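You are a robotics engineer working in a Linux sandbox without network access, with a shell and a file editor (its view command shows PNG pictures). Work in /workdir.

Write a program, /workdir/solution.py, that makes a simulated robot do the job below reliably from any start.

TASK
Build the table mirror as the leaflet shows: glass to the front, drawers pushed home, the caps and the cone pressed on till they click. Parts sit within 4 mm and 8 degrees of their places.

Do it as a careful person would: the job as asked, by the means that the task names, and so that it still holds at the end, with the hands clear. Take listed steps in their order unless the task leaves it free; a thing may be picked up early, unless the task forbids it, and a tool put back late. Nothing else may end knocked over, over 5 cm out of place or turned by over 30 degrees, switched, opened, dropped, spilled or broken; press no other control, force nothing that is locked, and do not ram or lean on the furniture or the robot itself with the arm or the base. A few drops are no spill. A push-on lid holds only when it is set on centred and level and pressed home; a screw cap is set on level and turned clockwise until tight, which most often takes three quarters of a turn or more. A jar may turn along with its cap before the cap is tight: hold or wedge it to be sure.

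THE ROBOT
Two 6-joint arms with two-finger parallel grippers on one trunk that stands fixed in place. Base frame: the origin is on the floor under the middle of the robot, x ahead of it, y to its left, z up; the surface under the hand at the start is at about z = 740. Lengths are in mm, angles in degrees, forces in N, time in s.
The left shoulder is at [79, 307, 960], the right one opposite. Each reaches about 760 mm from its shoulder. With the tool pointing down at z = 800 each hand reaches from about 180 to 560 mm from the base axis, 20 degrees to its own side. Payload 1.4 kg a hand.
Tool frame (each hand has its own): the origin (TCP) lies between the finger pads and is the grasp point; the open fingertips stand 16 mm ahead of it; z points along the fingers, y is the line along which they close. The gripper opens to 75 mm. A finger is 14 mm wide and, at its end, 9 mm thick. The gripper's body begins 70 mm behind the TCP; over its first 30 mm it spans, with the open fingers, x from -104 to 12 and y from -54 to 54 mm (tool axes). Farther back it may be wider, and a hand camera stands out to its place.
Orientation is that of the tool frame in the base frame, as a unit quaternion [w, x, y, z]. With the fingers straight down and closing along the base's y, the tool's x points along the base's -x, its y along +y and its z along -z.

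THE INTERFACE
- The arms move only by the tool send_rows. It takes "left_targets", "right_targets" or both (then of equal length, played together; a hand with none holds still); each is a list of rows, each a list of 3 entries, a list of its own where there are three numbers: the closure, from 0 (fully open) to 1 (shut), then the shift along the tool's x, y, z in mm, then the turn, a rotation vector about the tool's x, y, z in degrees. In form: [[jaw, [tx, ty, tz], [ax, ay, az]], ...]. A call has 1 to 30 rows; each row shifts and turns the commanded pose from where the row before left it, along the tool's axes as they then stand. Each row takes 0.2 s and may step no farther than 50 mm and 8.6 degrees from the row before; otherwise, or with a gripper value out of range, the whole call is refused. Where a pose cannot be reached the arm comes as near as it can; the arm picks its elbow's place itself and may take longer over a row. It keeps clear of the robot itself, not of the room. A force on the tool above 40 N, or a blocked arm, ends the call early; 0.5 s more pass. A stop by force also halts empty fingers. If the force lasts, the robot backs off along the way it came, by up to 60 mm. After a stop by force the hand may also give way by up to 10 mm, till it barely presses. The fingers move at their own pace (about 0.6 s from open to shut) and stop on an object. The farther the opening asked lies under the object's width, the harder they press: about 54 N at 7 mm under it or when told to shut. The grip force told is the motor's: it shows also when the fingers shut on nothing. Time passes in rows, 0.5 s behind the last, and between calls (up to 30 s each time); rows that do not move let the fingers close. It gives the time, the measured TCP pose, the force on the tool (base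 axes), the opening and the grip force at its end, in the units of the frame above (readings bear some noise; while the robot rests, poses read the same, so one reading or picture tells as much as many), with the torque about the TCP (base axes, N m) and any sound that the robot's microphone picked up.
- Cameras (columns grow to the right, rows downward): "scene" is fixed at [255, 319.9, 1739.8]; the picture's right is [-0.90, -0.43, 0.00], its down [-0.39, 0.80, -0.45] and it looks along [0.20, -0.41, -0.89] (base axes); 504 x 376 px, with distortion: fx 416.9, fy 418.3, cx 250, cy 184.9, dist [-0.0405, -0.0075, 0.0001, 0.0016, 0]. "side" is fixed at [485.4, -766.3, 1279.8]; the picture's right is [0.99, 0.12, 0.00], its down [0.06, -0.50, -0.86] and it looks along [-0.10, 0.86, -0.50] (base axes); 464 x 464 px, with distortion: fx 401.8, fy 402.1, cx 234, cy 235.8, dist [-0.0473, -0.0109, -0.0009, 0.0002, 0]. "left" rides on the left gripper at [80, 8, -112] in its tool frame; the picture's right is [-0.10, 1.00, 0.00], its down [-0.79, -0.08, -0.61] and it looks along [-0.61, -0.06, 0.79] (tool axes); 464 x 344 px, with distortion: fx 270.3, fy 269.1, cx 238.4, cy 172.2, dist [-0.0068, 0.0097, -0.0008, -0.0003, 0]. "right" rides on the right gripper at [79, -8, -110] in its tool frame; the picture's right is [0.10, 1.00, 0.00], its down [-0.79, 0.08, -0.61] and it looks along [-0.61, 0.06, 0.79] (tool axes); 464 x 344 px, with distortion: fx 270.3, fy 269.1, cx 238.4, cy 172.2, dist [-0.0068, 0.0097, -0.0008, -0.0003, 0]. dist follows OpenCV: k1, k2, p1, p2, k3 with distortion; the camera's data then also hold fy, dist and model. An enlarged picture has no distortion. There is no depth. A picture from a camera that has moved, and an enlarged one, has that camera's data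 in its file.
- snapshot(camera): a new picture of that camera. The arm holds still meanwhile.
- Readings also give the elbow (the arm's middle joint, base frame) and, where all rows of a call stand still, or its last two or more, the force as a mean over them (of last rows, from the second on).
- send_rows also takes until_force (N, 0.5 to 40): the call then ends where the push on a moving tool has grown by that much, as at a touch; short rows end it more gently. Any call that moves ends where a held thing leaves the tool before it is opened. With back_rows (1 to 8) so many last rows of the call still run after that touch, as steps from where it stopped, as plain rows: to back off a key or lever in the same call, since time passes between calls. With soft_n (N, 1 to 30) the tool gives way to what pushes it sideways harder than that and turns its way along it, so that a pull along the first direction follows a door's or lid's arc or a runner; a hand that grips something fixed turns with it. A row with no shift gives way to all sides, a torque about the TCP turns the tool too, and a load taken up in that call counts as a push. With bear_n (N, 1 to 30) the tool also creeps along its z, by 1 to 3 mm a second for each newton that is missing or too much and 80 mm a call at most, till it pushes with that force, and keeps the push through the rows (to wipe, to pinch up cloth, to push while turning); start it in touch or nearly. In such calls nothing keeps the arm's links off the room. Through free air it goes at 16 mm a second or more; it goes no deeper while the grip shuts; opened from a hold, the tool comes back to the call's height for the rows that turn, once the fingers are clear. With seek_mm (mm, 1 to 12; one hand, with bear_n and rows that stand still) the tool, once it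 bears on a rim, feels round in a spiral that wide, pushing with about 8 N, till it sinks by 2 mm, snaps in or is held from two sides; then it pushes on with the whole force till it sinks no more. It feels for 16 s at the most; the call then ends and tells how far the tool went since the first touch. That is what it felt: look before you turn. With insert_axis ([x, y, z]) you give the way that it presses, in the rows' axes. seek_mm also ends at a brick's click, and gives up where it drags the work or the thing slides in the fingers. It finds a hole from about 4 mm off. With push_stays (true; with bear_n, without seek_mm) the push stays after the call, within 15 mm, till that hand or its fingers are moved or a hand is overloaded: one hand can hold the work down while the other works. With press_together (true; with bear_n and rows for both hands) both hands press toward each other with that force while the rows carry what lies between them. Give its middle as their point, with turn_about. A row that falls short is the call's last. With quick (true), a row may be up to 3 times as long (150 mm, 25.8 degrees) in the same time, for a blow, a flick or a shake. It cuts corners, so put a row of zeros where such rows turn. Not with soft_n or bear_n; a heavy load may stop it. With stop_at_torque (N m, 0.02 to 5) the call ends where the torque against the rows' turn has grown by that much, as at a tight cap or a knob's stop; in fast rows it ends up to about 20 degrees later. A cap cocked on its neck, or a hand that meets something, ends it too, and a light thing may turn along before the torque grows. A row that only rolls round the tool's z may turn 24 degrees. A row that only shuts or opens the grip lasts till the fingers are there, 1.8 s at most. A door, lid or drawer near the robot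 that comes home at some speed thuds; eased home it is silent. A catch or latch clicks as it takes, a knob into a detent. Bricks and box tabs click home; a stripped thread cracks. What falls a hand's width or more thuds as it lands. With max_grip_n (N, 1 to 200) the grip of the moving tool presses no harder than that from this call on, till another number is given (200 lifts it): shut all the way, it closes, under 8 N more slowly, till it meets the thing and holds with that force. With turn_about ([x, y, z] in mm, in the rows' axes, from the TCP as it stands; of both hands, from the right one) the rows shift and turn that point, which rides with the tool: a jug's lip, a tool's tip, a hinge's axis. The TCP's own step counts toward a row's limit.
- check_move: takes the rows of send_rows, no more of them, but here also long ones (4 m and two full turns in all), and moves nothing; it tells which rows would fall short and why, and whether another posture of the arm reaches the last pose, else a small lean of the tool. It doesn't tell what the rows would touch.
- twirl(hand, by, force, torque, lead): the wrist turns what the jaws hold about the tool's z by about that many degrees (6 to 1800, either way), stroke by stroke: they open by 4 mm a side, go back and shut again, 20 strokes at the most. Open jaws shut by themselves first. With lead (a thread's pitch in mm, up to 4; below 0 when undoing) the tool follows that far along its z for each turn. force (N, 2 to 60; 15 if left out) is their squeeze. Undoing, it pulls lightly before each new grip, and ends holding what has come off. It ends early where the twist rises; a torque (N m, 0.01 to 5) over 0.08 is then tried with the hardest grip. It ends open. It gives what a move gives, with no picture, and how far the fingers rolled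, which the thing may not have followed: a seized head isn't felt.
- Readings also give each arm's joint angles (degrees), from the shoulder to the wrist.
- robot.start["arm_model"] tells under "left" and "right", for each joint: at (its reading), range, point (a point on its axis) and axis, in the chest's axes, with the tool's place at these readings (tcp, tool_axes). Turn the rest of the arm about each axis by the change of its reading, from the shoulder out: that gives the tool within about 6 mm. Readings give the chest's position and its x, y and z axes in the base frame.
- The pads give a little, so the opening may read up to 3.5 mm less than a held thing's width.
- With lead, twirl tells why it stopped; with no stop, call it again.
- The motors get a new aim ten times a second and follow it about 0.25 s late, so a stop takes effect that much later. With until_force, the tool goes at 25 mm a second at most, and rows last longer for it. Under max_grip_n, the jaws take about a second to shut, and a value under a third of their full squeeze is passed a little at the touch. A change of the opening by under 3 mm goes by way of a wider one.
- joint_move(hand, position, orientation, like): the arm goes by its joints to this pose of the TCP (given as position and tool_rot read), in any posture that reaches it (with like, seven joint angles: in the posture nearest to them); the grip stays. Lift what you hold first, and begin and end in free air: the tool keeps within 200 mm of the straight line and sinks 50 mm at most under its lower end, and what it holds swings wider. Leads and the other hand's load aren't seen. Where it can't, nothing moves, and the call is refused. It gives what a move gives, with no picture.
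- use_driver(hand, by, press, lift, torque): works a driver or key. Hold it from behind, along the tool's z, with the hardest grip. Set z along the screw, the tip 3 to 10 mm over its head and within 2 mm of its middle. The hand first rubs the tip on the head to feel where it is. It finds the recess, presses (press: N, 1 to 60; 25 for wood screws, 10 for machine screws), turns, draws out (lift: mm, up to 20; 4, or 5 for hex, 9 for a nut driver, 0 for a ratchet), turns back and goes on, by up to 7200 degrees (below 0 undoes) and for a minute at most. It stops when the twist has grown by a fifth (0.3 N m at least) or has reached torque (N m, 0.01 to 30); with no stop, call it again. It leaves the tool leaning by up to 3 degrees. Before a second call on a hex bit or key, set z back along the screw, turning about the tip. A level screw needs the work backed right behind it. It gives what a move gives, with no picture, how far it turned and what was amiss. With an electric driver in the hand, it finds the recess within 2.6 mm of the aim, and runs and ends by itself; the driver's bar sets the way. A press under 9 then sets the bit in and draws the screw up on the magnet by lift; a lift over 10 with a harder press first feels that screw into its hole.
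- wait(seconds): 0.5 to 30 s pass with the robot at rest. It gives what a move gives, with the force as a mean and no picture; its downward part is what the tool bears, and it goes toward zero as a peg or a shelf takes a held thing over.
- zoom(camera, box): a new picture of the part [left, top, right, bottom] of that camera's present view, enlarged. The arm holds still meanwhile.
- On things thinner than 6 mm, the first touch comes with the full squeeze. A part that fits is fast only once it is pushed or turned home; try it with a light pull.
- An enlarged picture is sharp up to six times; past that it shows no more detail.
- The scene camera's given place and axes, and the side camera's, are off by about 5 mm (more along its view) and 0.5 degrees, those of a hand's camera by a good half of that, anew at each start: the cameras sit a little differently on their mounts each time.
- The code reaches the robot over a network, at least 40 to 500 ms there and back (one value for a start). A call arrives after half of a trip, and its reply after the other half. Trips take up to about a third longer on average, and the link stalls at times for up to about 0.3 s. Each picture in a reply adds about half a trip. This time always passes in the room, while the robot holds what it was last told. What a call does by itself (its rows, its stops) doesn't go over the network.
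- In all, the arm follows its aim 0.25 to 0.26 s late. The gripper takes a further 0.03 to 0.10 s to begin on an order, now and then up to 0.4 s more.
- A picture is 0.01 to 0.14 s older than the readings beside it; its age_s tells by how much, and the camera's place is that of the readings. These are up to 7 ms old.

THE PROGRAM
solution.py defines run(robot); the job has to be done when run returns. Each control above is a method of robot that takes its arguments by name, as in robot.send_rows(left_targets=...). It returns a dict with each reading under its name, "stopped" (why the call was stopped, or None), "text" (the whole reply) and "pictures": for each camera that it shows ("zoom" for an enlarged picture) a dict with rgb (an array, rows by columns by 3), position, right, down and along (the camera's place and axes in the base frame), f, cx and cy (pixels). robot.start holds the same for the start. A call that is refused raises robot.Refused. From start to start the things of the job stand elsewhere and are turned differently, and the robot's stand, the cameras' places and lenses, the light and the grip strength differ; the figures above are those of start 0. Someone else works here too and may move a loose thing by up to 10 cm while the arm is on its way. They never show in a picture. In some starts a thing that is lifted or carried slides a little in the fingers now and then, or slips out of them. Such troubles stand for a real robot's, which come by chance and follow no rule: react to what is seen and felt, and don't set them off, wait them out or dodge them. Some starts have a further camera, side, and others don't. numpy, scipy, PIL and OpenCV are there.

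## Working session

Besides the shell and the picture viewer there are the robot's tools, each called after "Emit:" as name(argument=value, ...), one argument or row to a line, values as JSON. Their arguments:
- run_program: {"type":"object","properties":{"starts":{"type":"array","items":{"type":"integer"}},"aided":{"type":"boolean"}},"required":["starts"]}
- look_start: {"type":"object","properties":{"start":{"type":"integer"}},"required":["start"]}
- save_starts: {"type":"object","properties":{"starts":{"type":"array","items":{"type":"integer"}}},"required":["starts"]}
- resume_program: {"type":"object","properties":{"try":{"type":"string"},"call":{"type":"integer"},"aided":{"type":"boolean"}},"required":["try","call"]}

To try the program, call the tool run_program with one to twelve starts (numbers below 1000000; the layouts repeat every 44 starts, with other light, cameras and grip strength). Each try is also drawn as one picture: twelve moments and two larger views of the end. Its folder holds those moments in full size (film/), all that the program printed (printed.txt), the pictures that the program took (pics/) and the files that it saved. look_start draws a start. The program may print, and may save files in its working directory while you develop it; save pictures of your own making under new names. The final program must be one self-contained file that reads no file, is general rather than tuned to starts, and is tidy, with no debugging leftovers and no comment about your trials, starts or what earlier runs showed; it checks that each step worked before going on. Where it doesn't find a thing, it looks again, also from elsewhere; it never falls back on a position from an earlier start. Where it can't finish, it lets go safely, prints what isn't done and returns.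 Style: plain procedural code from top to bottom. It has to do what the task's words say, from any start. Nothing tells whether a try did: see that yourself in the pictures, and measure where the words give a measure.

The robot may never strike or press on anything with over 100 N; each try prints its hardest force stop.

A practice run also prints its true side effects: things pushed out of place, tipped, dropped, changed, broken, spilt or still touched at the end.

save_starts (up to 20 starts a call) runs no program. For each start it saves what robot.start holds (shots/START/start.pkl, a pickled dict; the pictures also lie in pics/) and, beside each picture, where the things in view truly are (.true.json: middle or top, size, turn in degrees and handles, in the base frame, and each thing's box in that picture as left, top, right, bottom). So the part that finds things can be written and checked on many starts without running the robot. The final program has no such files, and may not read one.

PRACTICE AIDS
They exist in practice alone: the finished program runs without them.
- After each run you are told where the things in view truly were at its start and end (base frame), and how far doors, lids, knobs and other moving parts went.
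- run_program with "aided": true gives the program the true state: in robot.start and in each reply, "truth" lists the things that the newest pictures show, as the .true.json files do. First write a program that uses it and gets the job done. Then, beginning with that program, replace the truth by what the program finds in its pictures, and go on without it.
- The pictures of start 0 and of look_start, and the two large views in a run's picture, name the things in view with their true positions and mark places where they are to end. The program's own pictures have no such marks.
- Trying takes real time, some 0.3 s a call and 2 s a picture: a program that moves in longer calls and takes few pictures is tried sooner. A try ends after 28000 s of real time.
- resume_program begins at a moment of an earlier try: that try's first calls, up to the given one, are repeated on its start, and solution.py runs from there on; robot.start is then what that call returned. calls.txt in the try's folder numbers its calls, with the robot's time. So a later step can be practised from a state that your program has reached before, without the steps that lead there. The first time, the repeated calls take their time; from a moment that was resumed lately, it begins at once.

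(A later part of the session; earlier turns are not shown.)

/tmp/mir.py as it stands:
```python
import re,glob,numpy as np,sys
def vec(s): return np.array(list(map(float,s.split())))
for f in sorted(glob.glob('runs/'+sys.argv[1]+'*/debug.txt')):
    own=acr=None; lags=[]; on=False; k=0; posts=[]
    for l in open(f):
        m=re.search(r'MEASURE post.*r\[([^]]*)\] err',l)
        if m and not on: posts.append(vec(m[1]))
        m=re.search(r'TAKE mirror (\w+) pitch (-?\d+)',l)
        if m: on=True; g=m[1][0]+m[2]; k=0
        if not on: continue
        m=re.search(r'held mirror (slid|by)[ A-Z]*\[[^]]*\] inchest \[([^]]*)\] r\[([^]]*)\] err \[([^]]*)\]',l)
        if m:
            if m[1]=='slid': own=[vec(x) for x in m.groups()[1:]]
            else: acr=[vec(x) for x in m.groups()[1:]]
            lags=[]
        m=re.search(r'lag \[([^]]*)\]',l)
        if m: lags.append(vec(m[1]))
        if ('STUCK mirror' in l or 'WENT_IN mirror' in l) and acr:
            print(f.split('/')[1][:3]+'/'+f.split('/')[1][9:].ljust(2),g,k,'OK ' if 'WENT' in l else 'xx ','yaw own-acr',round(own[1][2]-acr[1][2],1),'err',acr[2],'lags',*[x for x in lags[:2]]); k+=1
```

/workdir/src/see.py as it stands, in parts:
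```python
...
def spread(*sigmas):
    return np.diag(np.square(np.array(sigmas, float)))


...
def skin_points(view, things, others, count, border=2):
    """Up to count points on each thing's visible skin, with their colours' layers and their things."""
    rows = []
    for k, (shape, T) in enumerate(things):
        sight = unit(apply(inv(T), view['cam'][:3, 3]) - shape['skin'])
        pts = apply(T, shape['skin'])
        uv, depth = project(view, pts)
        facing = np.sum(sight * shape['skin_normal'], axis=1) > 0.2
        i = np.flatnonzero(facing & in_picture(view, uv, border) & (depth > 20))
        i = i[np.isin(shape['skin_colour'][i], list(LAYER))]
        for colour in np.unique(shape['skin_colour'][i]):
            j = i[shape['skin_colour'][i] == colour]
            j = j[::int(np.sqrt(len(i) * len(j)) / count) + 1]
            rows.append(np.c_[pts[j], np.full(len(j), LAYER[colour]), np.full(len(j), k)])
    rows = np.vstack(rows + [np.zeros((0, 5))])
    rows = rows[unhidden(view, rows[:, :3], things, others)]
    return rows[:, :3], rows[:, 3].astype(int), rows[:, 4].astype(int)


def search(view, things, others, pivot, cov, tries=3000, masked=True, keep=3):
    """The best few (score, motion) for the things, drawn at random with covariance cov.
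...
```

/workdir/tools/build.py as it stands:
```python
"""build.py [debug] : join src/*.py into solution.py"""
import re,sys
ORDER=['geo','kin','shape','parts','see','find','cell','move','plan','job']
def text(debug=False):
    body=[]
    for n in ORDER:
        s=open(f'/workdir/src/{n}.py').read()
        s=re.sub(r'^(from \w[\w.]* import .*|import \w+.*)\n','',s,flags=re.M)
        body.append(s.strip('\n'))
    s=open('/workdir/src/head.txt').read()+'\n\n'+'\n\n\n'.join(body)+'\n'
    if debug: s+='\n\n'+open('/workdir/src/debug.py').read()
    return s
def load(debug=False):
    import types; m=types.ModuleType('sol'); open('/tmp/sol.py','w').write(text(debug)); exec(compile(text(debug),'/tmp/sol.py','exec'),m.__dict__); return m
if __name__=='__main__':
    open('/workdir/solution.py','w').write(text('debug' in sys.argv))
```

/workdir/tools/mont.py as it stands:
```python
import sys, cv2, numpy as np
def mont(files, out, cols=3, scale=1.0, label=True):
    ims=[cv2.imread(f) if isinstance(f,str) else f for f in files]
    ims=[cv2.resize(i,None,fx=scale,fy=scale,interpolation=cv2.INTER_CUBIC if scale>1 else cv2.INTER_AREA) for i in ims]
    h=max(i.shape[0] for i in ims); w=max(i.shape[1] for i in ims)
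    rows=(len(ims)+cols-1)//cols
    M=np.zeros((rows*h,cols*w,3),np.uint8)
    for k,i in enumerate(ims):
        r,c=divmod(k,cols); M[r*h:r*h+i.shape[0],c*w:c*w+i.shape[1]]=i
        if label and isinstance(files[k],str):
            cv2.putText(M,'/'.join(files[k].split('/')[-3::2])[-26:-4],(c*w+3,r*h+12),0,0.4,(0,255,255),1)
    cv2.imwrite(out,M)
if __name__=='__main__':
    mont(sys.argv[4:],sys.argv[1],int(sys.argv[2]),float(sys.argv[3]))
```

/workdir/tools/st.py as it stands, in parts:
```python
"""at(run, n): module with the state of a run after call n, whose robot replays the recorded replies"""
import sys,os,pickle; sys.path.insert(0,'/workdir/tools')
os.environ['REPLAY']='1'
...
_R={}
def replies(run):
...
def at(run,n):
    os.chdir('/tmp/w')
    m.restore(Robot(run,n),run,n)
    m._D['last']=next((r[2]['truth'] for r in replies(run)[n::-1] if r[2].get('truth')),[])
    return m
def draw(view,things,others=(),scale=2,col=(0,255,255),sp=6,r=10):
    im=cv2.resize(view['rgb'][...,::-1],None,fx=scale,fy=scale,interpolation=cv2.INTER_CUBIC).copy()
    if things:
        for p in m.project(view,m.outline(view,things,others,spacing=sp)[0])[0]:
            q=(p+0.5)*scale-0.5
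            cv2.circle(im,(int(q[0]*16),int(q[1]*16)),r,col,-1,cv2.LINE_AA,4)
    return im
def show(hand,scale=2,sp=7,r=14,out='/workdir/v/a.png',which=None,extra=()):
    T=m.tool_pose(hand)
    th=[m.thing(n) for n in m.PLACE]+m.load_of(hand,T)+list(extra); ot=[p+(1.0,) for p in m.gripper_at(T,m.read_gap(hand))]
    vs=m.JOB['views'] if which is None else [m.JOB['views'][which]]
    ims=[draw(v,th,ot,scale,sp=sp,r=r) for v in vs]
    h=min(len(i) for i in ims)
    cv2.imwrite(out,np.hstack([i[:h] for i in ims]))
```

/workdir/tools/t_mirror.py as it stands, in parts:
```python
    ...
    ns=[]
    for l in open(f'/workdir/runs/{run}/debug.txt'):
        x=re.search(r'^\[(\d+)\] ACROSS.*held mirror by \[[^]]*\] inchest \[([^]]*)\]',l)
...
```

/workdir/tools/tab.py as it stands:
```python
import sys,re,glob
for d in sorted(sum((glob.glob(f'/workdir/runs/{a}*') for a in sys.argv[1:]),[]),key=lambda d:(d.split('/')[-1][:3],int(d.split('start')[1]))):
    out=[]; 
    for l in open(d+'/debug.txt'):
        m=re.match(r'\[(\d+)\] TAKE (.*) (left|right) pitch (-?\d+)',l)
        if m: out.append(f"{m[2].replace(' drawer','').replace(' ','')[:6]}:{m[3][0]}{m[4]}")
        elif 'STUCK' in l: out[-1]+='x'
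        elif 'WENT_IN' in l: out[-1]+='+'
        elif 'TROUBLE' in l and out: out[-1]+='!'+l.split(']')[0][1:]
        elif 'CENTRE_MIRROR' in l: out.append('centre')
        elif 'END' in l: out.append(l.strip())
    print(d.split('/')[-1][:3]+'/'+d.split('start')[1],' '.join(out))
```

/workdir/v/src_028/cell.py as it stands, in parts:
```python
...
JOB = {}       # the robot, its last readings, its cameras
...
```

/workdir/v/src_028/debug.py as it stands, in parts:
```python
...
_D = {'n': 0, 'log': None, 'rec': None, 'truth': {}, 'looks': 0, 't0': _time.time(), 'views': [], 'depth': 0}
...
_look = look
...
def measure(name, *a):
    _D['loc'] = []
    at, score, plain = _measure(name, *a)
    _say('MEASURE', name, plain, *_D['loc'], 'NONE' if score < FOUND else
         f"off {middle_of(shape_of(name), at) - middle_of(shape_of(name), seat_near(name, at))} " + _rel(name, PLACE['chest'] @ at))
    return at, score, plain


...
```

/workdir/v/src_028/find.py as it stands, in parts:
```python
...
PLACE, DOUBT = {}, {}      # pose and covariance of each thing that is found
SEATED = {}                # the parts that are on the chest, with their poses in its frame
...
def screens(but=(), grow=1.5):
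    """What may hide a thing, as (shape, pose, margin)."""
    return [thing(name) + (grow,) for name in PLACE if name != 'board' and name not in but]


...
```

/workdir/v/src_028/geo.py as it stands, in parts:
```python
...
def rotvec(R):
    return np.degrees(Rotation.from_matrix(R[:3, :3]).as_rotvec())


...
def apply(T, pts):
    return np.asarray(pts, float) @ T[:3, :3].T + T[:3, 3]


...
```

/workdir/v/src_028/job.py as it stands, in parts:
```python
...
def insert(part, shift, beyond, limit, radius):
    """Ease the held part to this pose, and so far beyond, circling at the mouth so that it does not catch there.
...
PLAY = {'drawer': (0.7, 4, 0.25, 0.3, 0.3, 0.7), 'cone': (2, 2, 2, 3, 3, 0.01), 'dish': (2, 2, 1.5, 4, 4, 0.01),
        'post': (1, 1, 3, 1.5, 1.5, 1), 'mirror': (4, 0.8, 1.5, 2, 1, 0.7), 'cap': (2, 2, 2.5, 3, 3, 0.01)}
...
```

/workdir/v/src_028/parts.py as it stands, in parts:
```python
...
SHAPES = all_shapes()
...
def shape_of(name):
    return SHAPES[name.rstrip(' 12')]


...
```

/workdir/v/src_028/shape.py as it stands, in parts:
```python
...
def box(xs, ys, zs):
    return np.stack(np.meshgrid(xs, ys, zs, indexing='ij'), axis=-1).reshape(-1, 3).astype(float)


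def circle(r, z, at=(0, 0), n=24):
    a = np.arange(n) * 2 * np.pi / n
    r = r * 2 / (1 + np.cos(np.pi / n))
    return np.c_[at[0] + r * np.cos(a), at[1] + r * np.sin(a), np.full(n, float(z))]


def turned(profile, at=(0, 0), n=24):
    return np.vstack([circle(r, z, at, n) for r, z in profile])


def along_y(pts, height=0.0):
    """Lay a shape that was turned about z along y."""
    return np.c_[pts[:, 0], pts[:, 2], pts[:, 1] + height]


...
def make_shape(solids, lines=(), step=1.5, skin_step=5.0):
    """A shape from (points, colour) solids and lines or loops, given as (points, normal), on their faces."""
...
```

Emit:
run_program(
  starts=[61,60,63,104,49,57,102,44],
  aided=true,
)

```text
start 61: the program ran to its end; ended at 954 s after 526 calls; force stops 0; side effects: none; picture: runs/031_start61/film.png
truly, at the start (base frame, mm): cream drawer chest middle [533.0, 34.0, 785.0], turned -83.0 degrees; green mini drawer middle [387.0, 224.0, 765.0], turned -59.0 degrees; pink mini drawer middle [538.0, 214.0, 765.0], turned -90.0 degrees; purple mini drawer middle [391.0, 123.0, 765.0], turned -90.0 degrees; gold mirror post middle [474.0, -207.0, 805.0], turned -90.0 degrees; gold mirror post middle [474.0, -287.0, 805.0], turned -90.0 degrees; round pink mirror middle [564.0, -246.0, 812.0], turned -90.0 degrees; blue earring dish middle [388.0, -18.0, 756.0], turned -113.0 degrees; white post cap middle [374.0, -182.0, 759.0], turned -90.0 degrees; white post cap middle [374.0, -242.0, 759.0], turned -90.0 degrees; yellow ring cone middle [374.0, -302.0, 773.0], turned -90.0 degrees; wooden parts stand middle [519.0, -246.0, 781.0], turned -90.0 degrees; green felt board middle [464.0, -42.0, 744.0], turned -90.0 degrees; folded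 lilac t-shirt middle [519.0, -534.0, 769.0], turned -89.0 degrees; folded lilac t-shirt middle [536.0, -529.0, 749.0], turned -91.0 degrees
truly, at the end (base frame, mm): cream drawer chest middle [477.0, -47.0, 785.0], turned -90.0 degrees; green mini drawer middle [470.0, 17.0, 777.0], turned -91.0 degrees; pink mini drawer middle [470.0, -46.0, 777.0], turned -90.0 degrees; purple mini drawer middle [470.0, -112.0, 777.0], turned -91.0 degrees; gold mirror post middle [503.0, -122.0, 854.0], turned -91.0 degrees; gold mirror post middle [503.0, 27.0, 853.0], turned -90.0 degrees; round pink mirror middle [503.0, -46.0, 885.0], turned -90.0 degrees; blue earring dish middle [457.0, -7.0, 808.0], turned -113.0 degrees; white post cap middle [503.0, -122.0, 910.0], turned -119.0 degrees; white post cap middle [503.0, 27.0, 910.0], turned -30.0 degrees; yellow ring cone middle [455.0, -97.0, 825.0], turned -166.0 degrees
Trouble: the dish does not stand where it was put
Trouble: the chest has left the fingers
Trouble: the dish is not seen where it was
The mirror is built.

start 60: the program ran to its end; ended at 516 s after 257 calls; force stops 2, the hardest at 42 N; side effects: none; picture: runs/031_start60/film.png
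truly, at the start (base frame, mm): cream drawer chest middle [307.0, 34.0, 785.0], turned 1.0 degrees; green mini drawer middle [242.0, 265.0, 765.0], turned -90.0 degrees; pink mini drawer middle [389.0, 264.0, 765.0], turned -90.0 degrees; purple mini drawer middle [237.0, 162.0, 765.0], turned 19.0 degrees; gold mirror post middle [322.0, -156.0, 805.0], turned -90.0 degrees; gold mirror post middle [322.0, -236.0, 805.0], turned -90.0 degrees; round pink mirror middle [412.0, -196.0, 812.0], turned -90.0 degrees; blue earring dish middle [462.0, -41.0, 756.0], turned -94.0 degrees; white post cap middle [223.0, -130.0, 759.0], turned -90.0 degrees; white post cap middle [222.0, -190.0, 759.0], turned -90.0 degrees; yellow ring cone middle [222.0, -250.0, 773.0], turned -90.0 degrees; wooden parts stand middle [367.0, -196.0, 781.0], turned -90.0 degrees; green felt board middle [313.0, 9.0, 744.0], turned -90.0 degrees; table mirror leaflet middle [633.0, 14.0, 873.0], turned -82.0 degrees; folded lilac t-shirt middle [369.0, -484.0, 769.0], turned -89.0 degrees; folded lilac t-shirt middle [386.0, -479.0, 749.0], turned -91.0 degrees
truly, at the end (base frame, mm): cream drawer chest middle [358.0, 7.0, 785.0], turned -139.0 degrees; green mini drawer middle [402.0, 55.0, 777.0], turned -139.0 degrees; pink mini drawer middle [391.0, 250.0, 765.0], turned -89.0 degrees; purple mini drawer middle [240.0, 150.0, 765.0], turned 19.0 degrees; gold mirror post middle [323.0, -156.0, 805.0], turned -90.0 degrees; gold mirror post middle [322.0, -236.0, 805.0], turned -90.0 degrees; round pink mirror middle [412.0, -196.0, 812.0], turned -90.0 degrees; blue earring dish middle [462.0, -41.0, 756.0], turned -94.0 degrees; white post cap middle [223.0, -130.0, 759.0],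 turned -90.0 degrees; white post cap middle [222.0, -190.0, 759.0], turned -90.0 degrees; yellow ring cone middle [222.0, -250.0, 773.0], turned -90.0 degrees; folded lilac t-shirt middle [369.0, -484.0, 769.0], turned -89.0 degrees; folded lilac t-shirt middle [386.0, -479.0, 749.0], turned -91.0 degrees; wooden parts stand middle [367.0, -196.0, 781.0], turned -90.0 degrees; white washing basket middle [425.0, 490.0, 785.0], turned -180.0 degrees; lilac t-shirt middle [447.0, 498.0, 788.0]
Trouble: the green drawer faces the other way
Trouble: the pink drawer cannot be brought to its place
Trouble: the left arm was stopped: stopped in row 1 (left hand): the force on the tool passed its limit at 40 N (the readings are from after the stop); the commanded pose is now the measured one
Trouble: the pink drawer cannot be brought to its place
Trouble: the left arm was stopped: stopped in row 1 (left hand): the force on the tool passed its limit at 42 N (the readings are from after the stop); the commanded pose is now the measured one
Trouble: the pink drawer cannot be brought to its place
Not done: mirror, post 1, post 2, pink drawer, purple drawer, dish, cone, cap 1, cap 2

start 63: the program ran to its end; ended at 885 s after 601 calls; force stops 0; side effects: none; picture: runs/031_start63/film.png
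truly, at the start (base frame, mm): cream drawer chest middle [345.0, 7.0, 785.0], turned 39.0 degrees; green mini drawer middle [313.0, 265.0, 765.0], turned -90.0 degrees; pink mini drawer middle [479.0, 276.0, 765.0], turned 99.0 degrees; purple mini drawer middle [313.0, 175.0, 765.0], turned -90.0 degrees; gold mirror post middle [395.0, -155.0, 805.0], turned -90.0 degrees; gold mirror post middle [395.0, -235.0, 805.0], turned -90.0 degrees; round pink mirror middle [485.0, -195.0, 812.0], turned -90.0 degrees; blue earring dish middle [515.0, 186.0, 756.0], turned -113.0 degrees; white post cap middle [295.0, -130.0, 759.0], turned -90.0 degrees; white post cap middle [295.0, -190.0, 759.0], turned -90.0 degrees; yellow ring cone middle [309.0, -241.0, 773.0], turned -55.0 degrees; green felt board middle [385.0, 10.0, 744.0], turned -90.0 degrees; wooden parts stand middle [440.0, -195.0, 781.0], turned -90.0 degrees; folded lilac t-shirt middle [419.0, -484.0, 769.0], turned -89.0 degrees; folded lilac t-shirt middle [436.0, -479.0, 749.0], turned -91.0 degrees
truly, at the end (base frame, mm): cream drawer chest middle [470.0, 30.0, 785.0], turned -90.0 degrees; green mini drawer middle [461.0, 94.0, 777.0], turned -90.0 degrees; pink mini drawer middle [463.0, 30.0, 777.0], turned -90.0 degrees; purple mini drawer middle [463.0, -34.0, 777.0], turned -89.0 degrees; gold mirror post middle [496.0, 104.0, 853.0], turned -90.0 degrees; gold mirror post middle [497.0, -44.0, 853.0], turned -90.0 degrees; round pink mirror middle [496.0, 32.0, 885.0], turned -90.0 degrees; blue earring dish middle [451.0, 70.0, 808.0], turned 172.0 degrees; white post cap middle [497.0, -44.0, 910.0], turned -74.0 degrees; white post cap middle [496.0, 104.0, 910.0], turned -44.0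 degrees; yellow ring cone middle [448.0, -20.0, 825.0], turned -145.0 degrees; folded lilac t-shirt middle [419.0, -484.0, 769.0], turned -89.0 degrees; folded lilac t-shirt middle [436.0, -479.0, 749.0], turned -91.0 degrees; white washing basket middle [475.0, 490.0, 785.0], turned -180.0 degrees; wooden parts stand middle [440.0, -195.0, 781.0], turned -90.0 degrees; lilac t-shirt middle [497.0, 498.0, 788.0]
Trouble: not well seated: purple drawer
Trouble: not well seated: mirror
The mirror is built.

start 104: the program ran to its end; ended at 436 s after 249 calls; force stops 0; side effects: none; picture: runs/031_start104/film.png
truly, at the start (base frame, mm): cream drawer chest middle [307.0, 34.0, 785.0], turned 1.0 degrees; green mini drawer middle [242.0, 265.0, 765.0], turned -90.0 degrees; pink mini drawer middle [389.0, 264.0, 765.0], turned -90.0 degrees; purple mini drawer middle [237.0, 162.0, 765.0], turned 19.0 degrees; gold mirror post middle [322.0, -156.0, 805.0], turned -90.0 degrees; gold mirror post middle [322.0, -236.0, 805.0], turned -90.0 degrees; round pink mirror middle [412.0, -196.0, 812.0], turned -90.0 degrees; blue earring dish middle [462.0, -41.0, 756.0], turned -94.0 degrees; white post cap middle [223.0, -130.0, 759.0], turned -90.0 degrees; white post cap middle [222.0, -190.0, 759.0], turned -90.0 degrees; yellow ring cone middle [222.0, -250.0, 773.0], turned -90.0 degrees; wooden parts stand middle [367.0, -196.0, 781.0], turned -90.0 degrees; green felt board middle [313.0, 9.0, 744.0], turned -90.0 degrees; table mirror leaflet middle [633.0, 14.0, 873.0], turned -82.0 degrees; folded lilac t-shirt middle [369.0, -484.0, 769.0], turned -89.0 degrees; folded lilac t-shirt middle [386.0, -479.0, 749.0], turned -91.0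 degrees
truly, at the end (base frame, mm): cream drawer chest middle [383.0, 25.0, 785.0], turned -79.0 degrees; green mini drawer middle [364.0, 85.0, 777.0], turned -79.0 degrees; pink mini drawer middle [376.0, 24.0, 777.0], turned -78.0 degrees; purple mini drawer middle [237.0, 162.0, 765.0], turned 19.0 degrees; gold mirror post middle [322.0, -156.0, 805.0], turned -90.0 degrees; gold mirror post middle [322.0, -236.0, 805.0], turned -90.0 degrees; round pink mirror middle [412.0, -196.0, 812.0], turned -90.0 degrees; blue earring dish middle [433.0, 177.0, 756.0], turned -110.0 degrees; white post cap middle [223.0, -130.0, 759.0], turned -90.0 degrees; white post cap middle [222.0, -190.0, 759.0], turned -90.0 degrees; yellow ring cone middle [222.0, -250.0, 773.0], turned -90.0 degrees; folded lilac t-shirt middle [369.0, -484.0, 769.0], turned -89.0 degrees; folded lilac t-shirt middle [386.0, -479.0, 749.0], turned -91.0 degrees; wooden parts stand middle [367.0, -196.0, 781.0], turned -90.0 degrees; white washing basket middle [425.0, 490.0, 785.0], turned -180.0 degrees; lilac t-shirt middle [447.0, 498.0, 788.0]
Trouble: the chest is not where it was
Trouble: the chest is not where it was
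Trouble: the chest is not where it was
Trouble: the chest is not where it was
Trouble: the chest is not where it was
Not done: mirror, post 1, post 2, green drawer, purple drawer, dish, cone, cap 1, cap 2

start 49: the program ran to its end; ended at 969 s after 581 calls; force stops 0; side effects: none; picture: runs/031_start49/film.png
truly, at the start (base frame, mm): cream drawer chest middle [430.0, 37.0, 785.0], turned -91.0 degrees; green mini drawer middle [318.0, 284.0, 765.0], turned -91.0 degrees; pink mini drawer middle [465.0, 281.0, 765.0], turned -91.0 degrees; purple mini drawer middle [316.0, 194.0, 765.0], turned -91.0 degrees; gold mirror post middle [392.0, -138.0, 805.0], turned -91.0 degrees; gold mirror post middle [390.0, -218.0, 805.0], turned -91.0 degrees; round pink mirror middle [481.0, -179.0, 812.0], turned -91.0 degrees; blue earring dish middle [311.0, 86.0, 756.0], turned 53.0 degrees; white post cap middle [292.0, -111.0, 759.0], turned -91.0 degrees; white post cap middle [291.0, -171.0, 759.0], turned -91.0 degrees; yellow ring cone middle [273.0, -230.0, 773.0], turned 17.0 degrees; green felt board middle [385.0, 28.0, 744.0], turned -91.0 degrees; folded lilac t-shirt middle [419.0, -484.0, 769.0], turned -89.0 degrees; folded lilac t-shirt middle [436.0, -479.0, 749.0], turned -91.0 degrees; wooden parts stand middle [436.0, -179.0, 781.0], turned -91.0 degrees; table mirror leaflet middle [665.0, -53.0, 873.0], turned -92.0 degrees
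truly, at the end (base frame, mm): cream drawer chest middle [470.0, 42.0, 785.0], turned -92.0 degrees; green mini drawer middle [465.0, 105.0, 777.0], turned -92.0 degrees; pink mini drawer middle [463.0, 42.0, 777.0], turned -93.0 degrees; purple mini drawer middle [461.0, -22.0, 777.0], turned -92.0 degrees; gold mirror post middle [498.0, 115.0, 853.0], turned -92.0 degrees; gold mirror post middle [494.0, -33.0, 853.0], turned -92.0 degrees; round pink mirror middle [496.0, 42.0, 885.0], turned -92.0 degrees; blue earring dish middle [452.0, 81.0, 808.0], turned -38.0 degrees; white post cap middle [494.0, -33.0, 910.0], turned -63.0 degrees; white post cap middle [498.0, 115.0, 910.0], turned -33.0 degrees; yellow ring cone middle [447.0, -8.0, 825.0], turned -45.0 degrees; folded lilac t-shirt middle [419.0, -484.0, 769.0], turned -89.0 degrees; folded lilac t-shirt middle [436.0, -479.0, 749.0], turned -91.0 degrees; white washing basket middle [475.0, 490.0, 785.0], turned -180.0 degrees; wooden parts stand middle [436.0, -179.0, 781.0], turned -91.0 degrees; lilac t-shirt middle [497.0, 498.0, 788.0]
Trouble: not well seated: mirror
Trouble: not well seated: mirror
Trouble: not well seated: mirror
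The mirror is built.

start 57: the program ran to its end; ended at 932 s after 564 calls; force stops 0; side effects: none; picture: runs/031_start57/film.png
truly, at the start (base frame, mm): cream drawer chest middle [347.0, 1.0, 785.0], turned 7.0 degrees; green mini drawer middle [309.0, 281.0, 765.0], turned -92.0 degrees; pink mini drawer middle [453.0, 286.0, 765.0], turned 145.0 degrees; purple mini drawer middle [306.0, 191.0, 765.0], turned -92.0 degrees; gold mirror post middle [378.0, -141.0, 805.0], turned -92.0 degrees; gold mirror post middle [375.0, -221.0, 805.0], turned -92.0 degrees; round pink mirror middle [467.0, -184.0, 812.0], turned -92.0 degrees; blue earring dish middle [531.0, 130.0, 755.0], turned -111.0 degrees; white post cap middle [264.0, -114.0, 759.0], turned -109.0 degrees; white post cap middle [277.0, -173.0, 759.0], turned -92.0 degrees; yellow ring cone middle [275.0, -233.0, 773.0], turned -92.0 degrees; wooden parts stand middle [422.0, -183.0, 781.0], turned -92.0 degrees; lilac t-shirt middle [498.0, 498.0, 788.0]; white washing basket middle [475.0, 490.0, 785.0], turned 180.0 degrees; green felt board middle [373.0, 24.0, 744.0], turned -92.0 degrees; folded lilac t-shirt middle [419.0, -484.0, 769.0], turned -89.0 degrees
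truly, at the end (base frame, mm): cream drawer chest middle [459.0, 40.0, 785.0], turned -92.0 degrees; green mini drawer middle [454.0, 104.0, 777.0], turned -91.0 degrees; pink mini drawer middle [452.0, 41.0, 777.0], turned -91.0 degrees; purple mini drawer middle [450.0, -23.0, 777.0], turned -91.0 degrees; gold mirror post middle [487.0, 113.0, 853.0], turned -92.0 degrees; gold mirror post middle [483.0, -34.0, 853.0], turned -92.0 degrees; round pink mirror middle [485.0, 41.0, 885.0], turned -92.0 degrees; blue earring dish middle [441.0, 80.0, 808.0], turned -126.0 degrees; white post cap middle [483.0, -34.0, 910.0], turned -110.0 degrees; white post cap middle [487.0, 113.0, 910.0], turned -48.0 degrees; yellow ring cone middle [436.0, -9.0, 825.0], turned -168.0 degrees; folded lilac t-shirt middle [419.0, -484.0, 769.0], turned -89.0 degrees; folded lilac t-shirt middle [436.0, -479.0, 749.0], turned -91.0 degrees; wooden parts stand middle [422.0, -183.0, 781.0], turned -92.0 degrees; white washing basket middle [475.0, 490.0, 785.0], turned 180.0 degrees; lilac t-shirt middle [498.0, 498.0, 788.0]
Trouble: the purple drawer is not seen where it was
The mirror is built.

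start 102: the program ran to its end; ended at 887 s after 529 calls; force stops 0; side effects: none; picture: runs/031_start102/film.png
truly, at the start (base frame, mm): cream drawer chest middle [495.0, -69.0, 785.0], turned 29.0 degrees; green mini drawer middle [413.0, 198.0, 765.0], turned -89.0 degrees; pink mini drawer middle [559.0, 210.0, 765.0], turned 101.0 degrees; purple mini drawer middle [414.0, 108.0, 765.0], turned -89.0 degrees; gold mirror post middle [500.0, -221.0, 805.0], turned -89.0 degrees; gold mirror post middle [500.0, -301.0, 805.0], turned -89.0 degrees; round pink mirror middle [590.0, -260.0, 812.0], turned -89.0 degrees; blue earring dish middle [642.0, 111.0, 754.0], turned 60.0 degrees; white post cap middle [399.0, -197.0, 759.0], turned -89.0 degrees; white post cap middle [400.0, -257.0, 759.0], turned -89.0 degrees; yellow ring cone middle [401.0, -317.0, 773.0], turned -89.0 degrees; white washing basket middle [575.0, 390.0, 785.0], turned 180.0 degrees; lilac t-shirt middle [598.0, 398.0, 788.0]; folded lilac t-shirt middle [519.0, -584.0, 769.0], turned -89.0 degrees; folded lilac t-shirt middle [536.0, -579.0, 749.0], turned -91.0 degrees
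truly, at the end (base frame, mm): cream drawer chest middle [453.0, -73.0, 785.0], turned -119.0 degrees; green mini drawer middle [478.0, -14.0, 777.0], turned -118.0 degrees; pink mini drawer middle [447.0, -69.0, 777.0], turned -119.0 degrees; purple mini drawer middle [416.0, -125.0, 777.0], turned -119.0 degrees; gold mirror post middle [440.0, -151.0, 853.0], turned -119.0 degrees; gold mirror post middle [512.0, -22.0, 853.0], turned 61.0 degrees; round pink mirror middle [475.0, -88.0, 885.0], turned -119.0 degrees; blue earring dish middle [456.0, -30.0, 808.0], turned 75.0 degrees; white post cap middle [440.0, -151.0, 910.0], turned -103.0 degrees; white post cap middle [512.0, -22.0, 910.0], turned -43.0 degrees; yellow ring cone middle [409.0, -106.0, 825.0], turned 166.0 degrees
Trouble: the dish lies too far out for this grip
The mirror is built.

start 44: the program ran to its end; ended at 896 s after 466 calls; force stops 0; side effects: none; picture: runs/031_start44/film.png
truly, at the start (base frame, mm): cream drawer chest middle [517.0, -57.0, 785.0], turned -89.0 degrees; green mini drawer middle [396.0, 186.0, 765.0], turned -89.0 degrees; pink mini drawer middle [543.0, 189.0, 765.0], turned -89.0 degrees; purple mini drawer middle [397.0, 96.0, 765.0], turned -89.0 degrees; gold mirror post middle [485.0, -232.0, 805.0], turned -89.0 degrees; gold mirror post middle [486.0, -312.0, 805.0], turned -89.0 degrees; round pink mirror middle [576.0, -271.0, 812.0], turned -89.0 degrees; blue earring dish middle [373.0, -65.0, 756.0], turned 11.0 degrees; white post cap middle [369.0, -204.0, 759.0], turned -6.0 degrees; white post cap middle [386.0, -269.0, 759.0], turned -89.0 degrees; yellow ring cone middle [387.0, -329.0, 773.0], turned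 -89.0 degrees; wooden parts stand middle [531.0, -272.0, 781.0], turned -89.0 degrees; green felt board middle [472.0, -68.0, 744.0], turned -89.0 degrees; folded lilac t-shirt middle [519.0, -584.0, 769.0], turned -89.0 degrees; folded lilac t-shirt middle [536.0, -579.0, 749.0], turned -91.0 degrees
truly, at the end (base frame, mm): cream drawer chest middle [451.0, -97.0, 785.0], turned -129.0 degrees; green mini drawer middle [487.0, -43.0, 777.0], turned -129.0 degrees; pink mini drawer middle [445.0, -91.0, 777.0], turned -128.0 degrees; purple mini drawer middle [405.0, -142.0, 777.0], turned -128.0 degrees; gold mirror post middle [519.0, -56.0, 853.0], turned -129.0 degrees; gold mirror post middle [425.0, -170.0, 853.0], turned 51.0 degrees; round pink mirror middle [472.0, -113.0, 885.0], turned -129.0 degrees; blue earring dish middle [463.0, -54.0, 808.0], turned -30.0 degrees; white post cap middle [425.0, -170.0, 910.0], turned -31.0 degrees; white post cap middle [518.0, -56.0, 910.0], turned -54.0 degrees; yellow ring cone middle [403.0, -122.0, 825.0], turned 156.0 degrees
The mirror is built.
```

```bash
cd /workdir; python3 tools/tab.py 031 2>&1 | cut -c1-260; python3 /tmp/mir.py '031'
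```

```text
031/44 dish:l22 chest:r24 purple:l30+ green:l30+ pink:l36+ cone:r12+ dish:l22+ post1:r24+ post2:r24+ mirror:r15+ cap2:r44+ cap1:r22+ [466] END t=1162 cpu=108
031/49 dish:l12 chest:l12 pink:l30+ purple:l15 purple:l24+ green:l15 green:r30+ cone:r12+ dish:l12+ post2:l36+ post1:r24+ mirror:r45+!434 centre mirror:l-30!463 centre mirror:l30!491 centre mirror:r45 cap2:r22+ cap1:l22+ [581] END t=1263 cpu=118
031/57 dish:l44 chest:r12 pink:l15 pink:r24+ purple:l15 purple:r24!167 purple:r24+ green:l15 green:r30+ cone:r12+ dish:l12+ post1:l24+ post2:r24+ mirror:r45+ cap1:r22x+ cap2:l22+ [564] END t=1240 cpu=123
031/60 chest:r12 green:l0!57 green:l0 green:l30+ pink:l30!146 purple:l0!164 pink:l30!193 purple:l0!212 pink:l40!241 [257] END t=670 cpu=102
031/61 dish:r22!52 chest:l36!73 chest:l24 pink:l30+ green:l15 green:l30+ purple:r30+ cone:r12+ dish:r22!303 dish:r22x+ post2:r36+ post1:r24+ mirror:r30+ cap1:r22+ cap2:r30+ [526] END t=1236 cpu=121
031/63 chest:r12 pink:l15 pink:r24+ green:l15 green:l24+ purple:l15 purple:r24+!283 cone:r12+ dish:l12+ post2:l36+ post1:r24+ mirror:r45+ cap2:r22x+ cap1:l22+!570 centre mirror:l30 [601] END t=1243 cpu=128
031/102 chest:r-12 pink:l15 pink:l30+ purple:l18+ green:l30+ cone:r12+ dish:l44!260 dish:l40 dish:l12+ post1:r24+ post2:r24+ mirror:r30+ cap1:r37+ cap2:r30+ [529] END t=1205 cpu=121
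031/104 dish:l22 chest:r12 pink:l12+ green:l0 green:l12+!173!196!207!224!235 [249] END t=566 cpu=66
031/102 r30 0 OK  yaw own-acr 0.0 err [-1.3 -0.2  1.3] lags [-0.9  0.4 -0.4] [-0.5  0.6 -0.5]
031/44 r15 0 OK  yaw own-acr 0.0 err [-0.8  0.1  0.5] lags [ 1.1  0.4 -0.3] [ 1.4 -0.1 -0.4]
031/49 r45 0 OK  yaw own-acr 0.0 err [-0.3  1.1  0.3] lags [ 1.1  1.5 -1.9] [ 1.5  0.7 -1.8]
031/57 r45 0 OK  yaw own-acr 0.0 err [-0.5  0.5  0.8] lags [0.  1.3 0.9] [0.7 1.  2. ]
031/61 r30 0 OK  yaw own-acr 0.0 err [-0.2  0.9  0.2] lags [-0.2 -0.1 -1.9] [-0.2 -0.3 -0.4]
031/63 r45 0 OK  yaw own-acr 0.0 err [-0.4  0.7  0.7] lags [ 1.2  0.2 -0.1] [ 0.5 -0.7  1.5]
```

```bash
cd /workdir && for s in 63 49; do echo == $s; grep -n "mirror" runs/031_start$s/debug.txt | grep -v "SEEK\|STOCK" | tail -45 | grep "WENT\|MEASURE\|TROUBLE\|CENTRE\|ACROSS\|TAKE" | cut -c1-230; done
```

```text
== 63
653:[435] TAKE mirror right pitch 45 w 9.8 cost 0.7 t=899
679:[453] ACROSS l 0.78(0.83,0.92,466) 0.56(0.58,0.96,405) held mirror by [ 0.3 -0.  -0.6  0.   0.5 -0. ] inchest [  3.3  29.1 181.9] r[-0.2  0.2 -0.4] err [0.2 1.1 0.9] ttilt 1
686:[458] ACROSS l 0.77(0.81,0.92,458) 0.56(0.57,0.96,437) held mirror by [-0.5  0.  -0.6  0.   0.1 -0. ] inchest [  0.3  25.  173.2] r[-0.2 -0.1 -0.4] err [0.2 1.  1.2] ttilt 0
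693:[463] ACROSS l 0.76(0.81,0.92,466) 0.57(0.59,0.95,421) held mirror by [-0.7  0.  -0.   0.   0.2  0. ] inchest [ -0.2  25.7 175.7] r[ 0.  -0.2 -0.2] err [-0.4  0.7  0.7] ttilt 1
700:[466] WENT_IN mirror []
706:[470] ACROSS l 0.71(0.77,0.88,526) 0.61(0.62,0.97,367) held mirror by [-0.1 -0.   0.4  0.   0.1  0. ] inchest [ -0.7  26.8 138.5] r[ 0.3 -0.3 -0.7] err [-0.2 -0.2  1.5] ttilt 1
716:[477] MEASURE mirror True 0.66(0.68,0.95,625) off [-1.1 -0.2 -0.3] inchest [ -1.1  26.3 137.4] r[-2.9  0.1  0.1] err [0.6 0.3 0.4] ttilt 0
859:[564] MEASURE mirror True 0.64(0.68,0.90,410) off [-2.9 -0.9  1.2] inchest [ -2.9  25.6 138.9] r[-1.6  0.1 -0. ] err [ 0.8 -0.5  1.9] ttilt 0
872:[567] MEASURE mirror True 0.62(0.67,0.88,452) off [-3.1 -0.7  1.1] inchest [ -3.1  25.8 138.8] r[-1.2 -0.1  0.1] err [ 0.7 -0.2  1.8] ttilt 0
879:[570] MEASURE mirror True 0.58(0.60,0.96,612) off [-1.9 -1.3  0.7] inchest [ -1.9  25.2 138.4] r[-3.   0.2  0.6] err [ 1.8 -0.9  1.4] ttilt 0
880:[570] TROUBLE not well seated: mirror
888:[577] TAKE mirror left pitch 30 w 9.8 cost 1.9 t=1191
909:[594] MEASURE mirror True 0.66(0.71,0.91,555) off [-1.5 -3.1  2.1] inchest [ -1.5  23.4 139.8] r[-0.9  0.  -0.1] err [ 0.3 -2.6  2.8] ttilt 0
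915:[597] MEASURE mirror True 0.61(0.65,0.91,426) off [-1.1 -1.2  0.8] inchest [ -1.1  25.3 138.5] r[-1.7  0.1 -0. ] err [ 0.6 -0.7  1.5] ttilt 0
== 49
594:[391] TAKE mirror right pitch 45 w 9.8 cost 0.5 t=865
620:[409] ACROSS l 0.79(0.84,0.92,462) 0.59(0.61,0.95,397) held mirror by [ 0.  -0.   3.7  0.   1.4  0. ] inchest [  2.8  27.3 185.4] r[ 0.  -0.5 -0.3] err [0.4 0.3 0.4] ttilt 1
627:[414] ACROSS l 0.76(0.82,0.91,458) 0.62(0.63,0.97,425) held mirror by [-0.8 -0.  -0.1 -0.   0.1 -0. ] inchest [  0.   27.1 174.3] r[0.  0.3 0. ] err [-0.3  1.1  0.3] ttilt 1
634:[417] WENT_IN mirror []
640:[421] ACROSS l 0.72(0.81,0.85,544) 0.62(0.63,0.97,372) held mirror by [-0.3 -0.   0.4  0.  -0.3 -0. ] inchest [ -1.   25.9 138.6] r[ 0.1 -0.1  0.1] err [-0.3  0.9  0.6] ttilt 1
650:[428] MEASURE mirror True 0.67(0.69,0.95,624) off [-2.5 -0.6 -0.2] inchest [ -2.5  25.9 137.5] r[-3.3  0.1 -0.1] err [ 0.1 -0.   0.5] ttilt 0
654:[431] MEASURE mirror True 0.55(0.58,0.92,536) off [-3.7  0.  -0.5] inchest [ -3.7  26.5 137.2] r[-3.   0.3  0.9] err [-1.1  0.6  0.2] ttilt 0
658:[434] MEASURE mirror True 0.61(0.64,0.94,647) off [-1.  -2.1  0.6] inchest [ -1.   24.4 138.3] r[-2.6  0.5  1. ] err [ 1.5 -1.6  1.3] ttilt 0
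659:[434] TROUBLE not well seated: mirror
668:[442] TAKE mirror left pitch -30 w 9.8 cost 1.2 t=970
687:[457] MEASURE mirror True 0.70(0.73,0.92,553) off [-2.7 -3.4  2.7] inchest [ -2.7  23.1 140.4] r[-1.1  0.1 -0.2] err [-0.1 -2.8  3.4] ttilt 0
691:[460] MEASURE mirror True 0.63(0.67,0.91,519) off [-2.9 -0.9  1.2] inchest [ -2.9  25.6 138.9] r[-1.7  0.2  0.1] err [-0.2 -0.3  1.9] ttilt 0
695:[463] MEASURE mirror True 0.65(0.68,0.94,487) off [-2.7 -1.3  1.4] inchest [ -2.7  25.2 139.1] r[-1.2  0.1  0.1] err [-0.1 -0.7  2.1] ttilt 0
696:[463] TROUBLE not well seated: mirror
705:[471] TAKE mirror left pitch 30 w 9.8 cost 1.3 t=1022
723:[485] MEASURE mirror True 0.73(0.75,0.95,564) off [-2.  -3.2  2.6] inchest [ -2.   23.3 140.3] r[-0.9  0.   0. ] err [-0.4 -2.6  3.3] ttilt 0
727:[488] MEASURE mirror True 0.66(0.71,0.91,513) off [-2.  -1.1  1.9] inchest [ -2.   25.4 139.6] r[-1.1  0.1 -0. ] err [-0.3 -0.6  2.6] ttilt 0
731:[491] MEASURE mirror True 0.67(0.69,0.96,483) off [-1.9 -1.1  1.5] inchest [ -1.9  25.4 139.2] r[-1.1  0.   0.3] err [-0.3 -0.5  2.2] ttilt 0
732:[491] TROUBLE not well seated: mirror
741:[499] TAKE mirror right pitch 45 w 9.8 cost 1.2 t=1072
759:[513] MEASURE mirror True 0.61(0.63,0.94,616) off [-1.6 -1.9  1.9] inchest [ -1.6  24.6 139.6] r[-3.   0.5  0. ] err [-0.9 -1.4  2.6] ttilt 0
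864:[577] MEASURE mirror True 0.60(0.63,0.93,434) off [-1.3 -1.   1. ] inchest [ -1.3  25.5 138.7] r[-1.7 -0.  -0.1] err [-0.7 -0.5  1.7] ttilt 0
```

```bash
cd /workdir && cat > /tmp/m1.py <<'E'
import sys,re; sys.path.insert(0,'/workdir/tools')
import st; from st import *
m=st.m
ims=[]
for run,n in (('031_start49',457),('031_start49',428)):
    at(run,n-2); m._D['views']=[]
    hand=replies(run)[n][1]['camera']
    m._look(hand,'chest',m.apply(m.PLACE['mirror'],m.shape_of('mirror')['corners']),True)
    a,s,p=m.measure('mirror',m.SEATED['mirror'],m.spread(*m.PLAY['mirror']))
    v=m.JOB['views'][-1]
    ims.append(draw(v,[(m.shape_of('mirror'),m.PLACE['chest']@a)],m.screens(['mirror']),2.1,sp=12,r=18))
cv2.imwrite('/workdir/v/a.png',np.hstack(ims))
E
OMP_NUM_THREADS=1 timeout 300 python3 /tmp/m1.py
```

```text
MEASURE mirror True 0.70(0.73,0.94,551) off [-2.7 -3.3  2.7] inchest [ -2.7  23.2 140.4] r[-1.1  0.1 -0.2] err [-0.1 -2.8  3.4] ttilt 0
MEASURE mirror True 0.67(0.69,0.95,624) off [-2.5 -0.6 -0.2] inchest [ -2.5  25.9 137.5] r[-3.3  0.1 -0.1] err [ 0.1 -0.   0.5] ttilt 0
```

View /workdir/v/a.png

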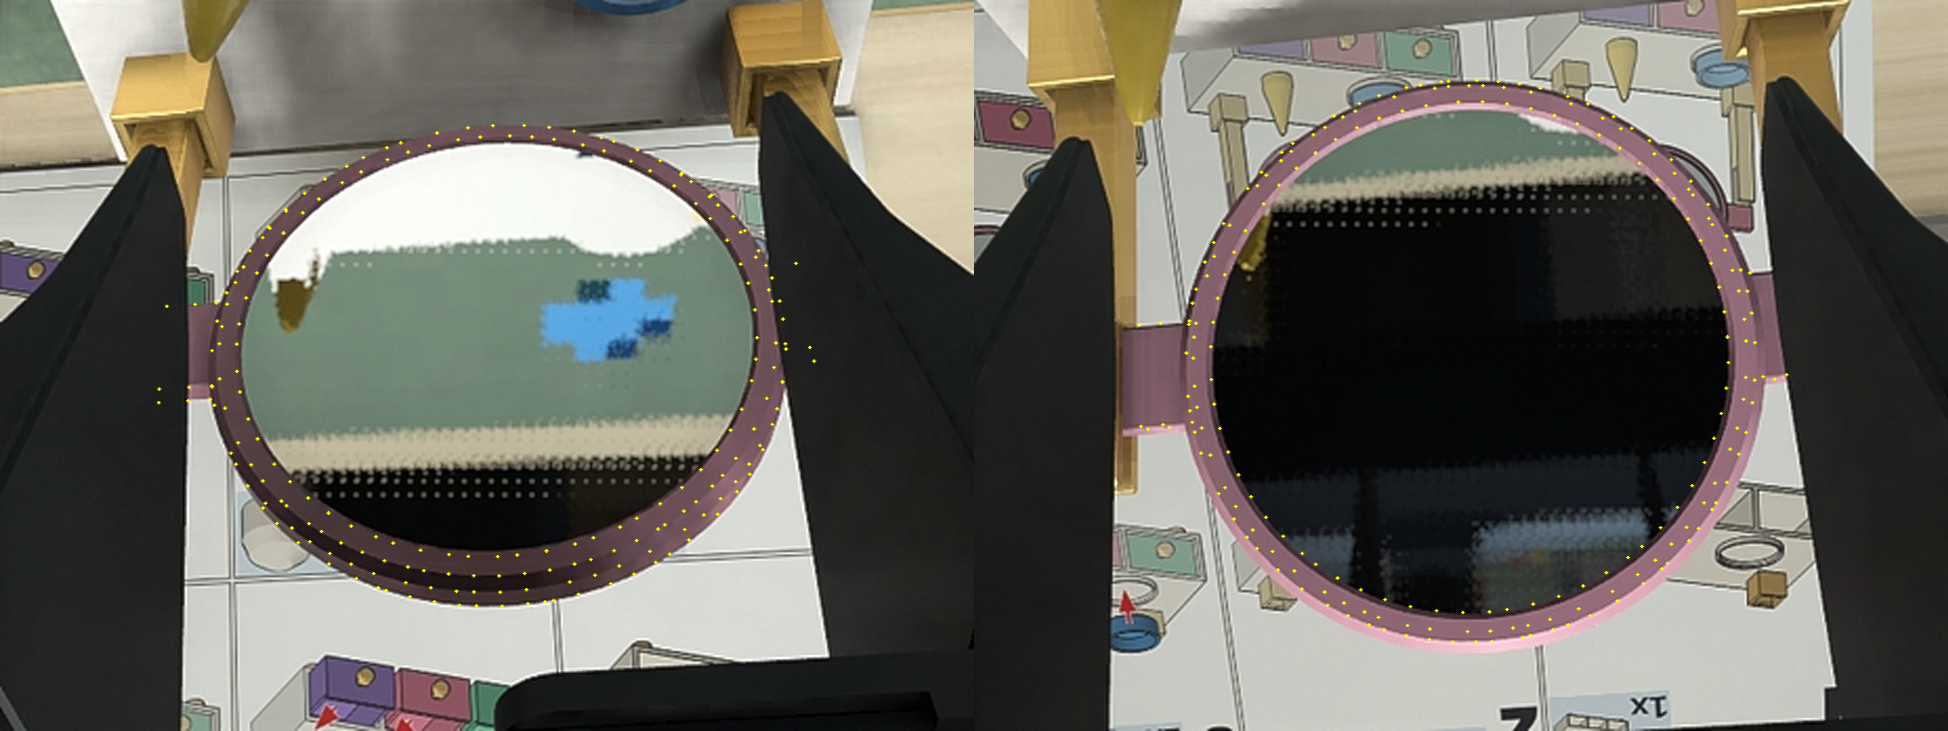

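```bash
cd /workdir && cat > tools/t_mshape.py <<'E'
"""t_mshape.py "[dict(c=0),..]" RUN... : replay the mirror's inspections with other shapes"""
import sys,re; sys.path.insert(0,'/workdir/tools')
import st; from st import *
m=st.m; said=[]; m._say=lambda *a:said.append(' '.join(map(str,a)))
def vec(s): return np.array(list(map(float,s.split())))
def shape(R=56.6,h=4.9,c=0,t=2.35,g=51.1,d=0):
    prof=[(R-c,-h),(R,c-h),(R,h-c),(R-c,h)] if c else [(R,-h),(R,h)]
    tabs=[(m.box((s*55,s*80.5),(-t,t),(-m.TAB_HALF,m.TAB_HALF)),'rose') for s in (-1,1)]
    ring=m.along_y(m.circle(g,-h,n=48))
    lines=[(ring,m.FRONT)]+([(m.along_y(m.circle(g,d-h,n=48)),-m.along_y(m.circle(1,0,n=48)))] if d else [])
    sh=m.make_shape([(m.along_y(m.turned(prof,n=48)),'rose')]+tabs,lines,skin_step=3)
    sh['skin_colour'][(sh['skin'][:,1]<0.1-h)&(np.hypot(sh['skin'][:,0],sh['skin'][:,2])<52)]=''
    return sh
variants=eval(sys.argv[1]); shapes=[shape(**v) for v in variants]
tot=[[] for _ in shapes]
for run in sys.argv[2:]:
    ns=[int(x[1]) for l in open(f'/workdir/runs/{run}/debug.txt') if (x:=re.search(r'^\[(\d+)\] MEASURE mirror',l))]
    for n in ns[:5]:
        at(run,n-2); m._D['views']=[]; hand=replies(run)[n][1]['camera']
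        m._D['last']=list({(t['name'],t['centre'][1]//30):t for r in replies(run)[n-3:n+1] for t in r[2].get('truth') or []}.values())
        m._look(hand,'chest',m.apply(m.PLACE['mirror'],m.shape_of('mirror')['corners']),True)
        for k,sh in enumerate(shapes):
            m.SHAPES['mirror']=sh
            a,s,p=m.measure('mirror',m.SEATED['mirror'],m.spread(*m.PLAY['mirror']))
            x=re.search(r'err \[([^]]*)\]',said[-1])
            if x: tot[k].append(np.r_[vec(x[1]),m.rotvec(a)[0],s])
    st._R.clear()
np.set_printoptions(precision=2)
for v,t in zip(variants,tot): print(v,len(t),'mean',np.mean(t,0),'sd',np.std(t,0))
E
export OMP_NUM_THREADS=1; V="[dict(c=2),dict(),dict(d=1.5),dict(d=2.5),dict(d=1.5,R=57),dict(d=1.5,g=51.6),dict(d=1.5,g=50.6),dict(d=1.5,h=5.3)]"; (timeout 550 python3 tools/t_mshape.py "$V" 031_start{49,63,57,44} > /tmp/o1.txt 2>&1 &  timeout 550 python3 tools/t_mshape.py "$V" 031_start{61,102} 027_start{19,46,54,55,58,62} > /tmp/o2.txt 2>&1; wait); cat /tmp/o1.txt /tmp/o2.txt
```

```text
{'c': 2} 14 mean [ 0.41 -0.65  1.51 -1.47  0.62] sd [0.45 0.96 1.25 1.54 0.05]
{} 14 mean [ 0.38  0.29  1.03 -0.28  0.71] sd [0.4  0.57 0.6  0.79 0.05]
{'d': 1.5} 14 mean [ 0.38  0.29  1.03 -0.28  0.71] sd [0.4  0.57 0.6  0.79 0.05]
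{'d': 2.5} 14 mean [ 0.38  0.29  1.03 -0.28  0.71] sd [0.4  0.57 0.6  0.79 0.05]
{'d': 1.5, 'R': 57} 14 mean [0.33 0.2  1.1  0.38 0.7 ] sd [0.4  0.82 0.64 0.47 0.04]
{'d': 1.5, 'g': 51.6} 14 mean [0.14 0.46 0.94 0.02 0.7 ] sd [0.42 0.74 0.71 0.99 0.05]
{'d': 1.5, 'g': 50.6} 14 mean [ 0.26 -0.29  1.46 -0.32  0.7 ] sd [0.58 0.71 0.64 0.77 0.04]
{'d': 1.5, 'h': 5.3} 14 mean [ 0.34  0.34  1.14 -0.13  0.71] sd [0.48 0.73 0.49 0.83 0.05]
{'c': 2} 19 mean [-0.02 -0.37  1.07 -1.91  0.6 ] sd [0.6  0.78 1.17 0.84 0.04]
{} 19 mean [-0.08  0.48  0.75 -0.04  0.69] sd [0.47 0.72 0.96 0.81 0.04]
{'d': 1.5} 19 mean [-0.08  0.48  0.75 -0.04  0.69] sd [0.47 0.72 0.96 0.81 0.04]
{'d': 2.5} 19 mean [-0.08  0.48  0.75 -0.04  0.69] sd [0.47 0.72 0.96 0.81 0.04]
{'d': 1.5, 'R': 57} 19 mean [-0.12  0.37  1.08  0.25  0.68] sd [0.43 0.84 0.96 0.73 0.04]
{'d': 1.5, 'g': 51.6} 19 mean [-0.11  0.58  0.57  0.17  0.7 ] sd [0.48 0.79 0.89 0.82 0.05]
{'d': 1.5, 'g': 50.6} 19 mean [-0.03  0.24  1.    0.    0.68] sd [0.53 0.72 1.05 0.57 0.03]
{'d': 1.5, 'h': 5.3} 19 mean [-0.05  0.58  0.87  0.11  0.7 ] sd [0.5  0.67 0.94 0.83 0.04]
```

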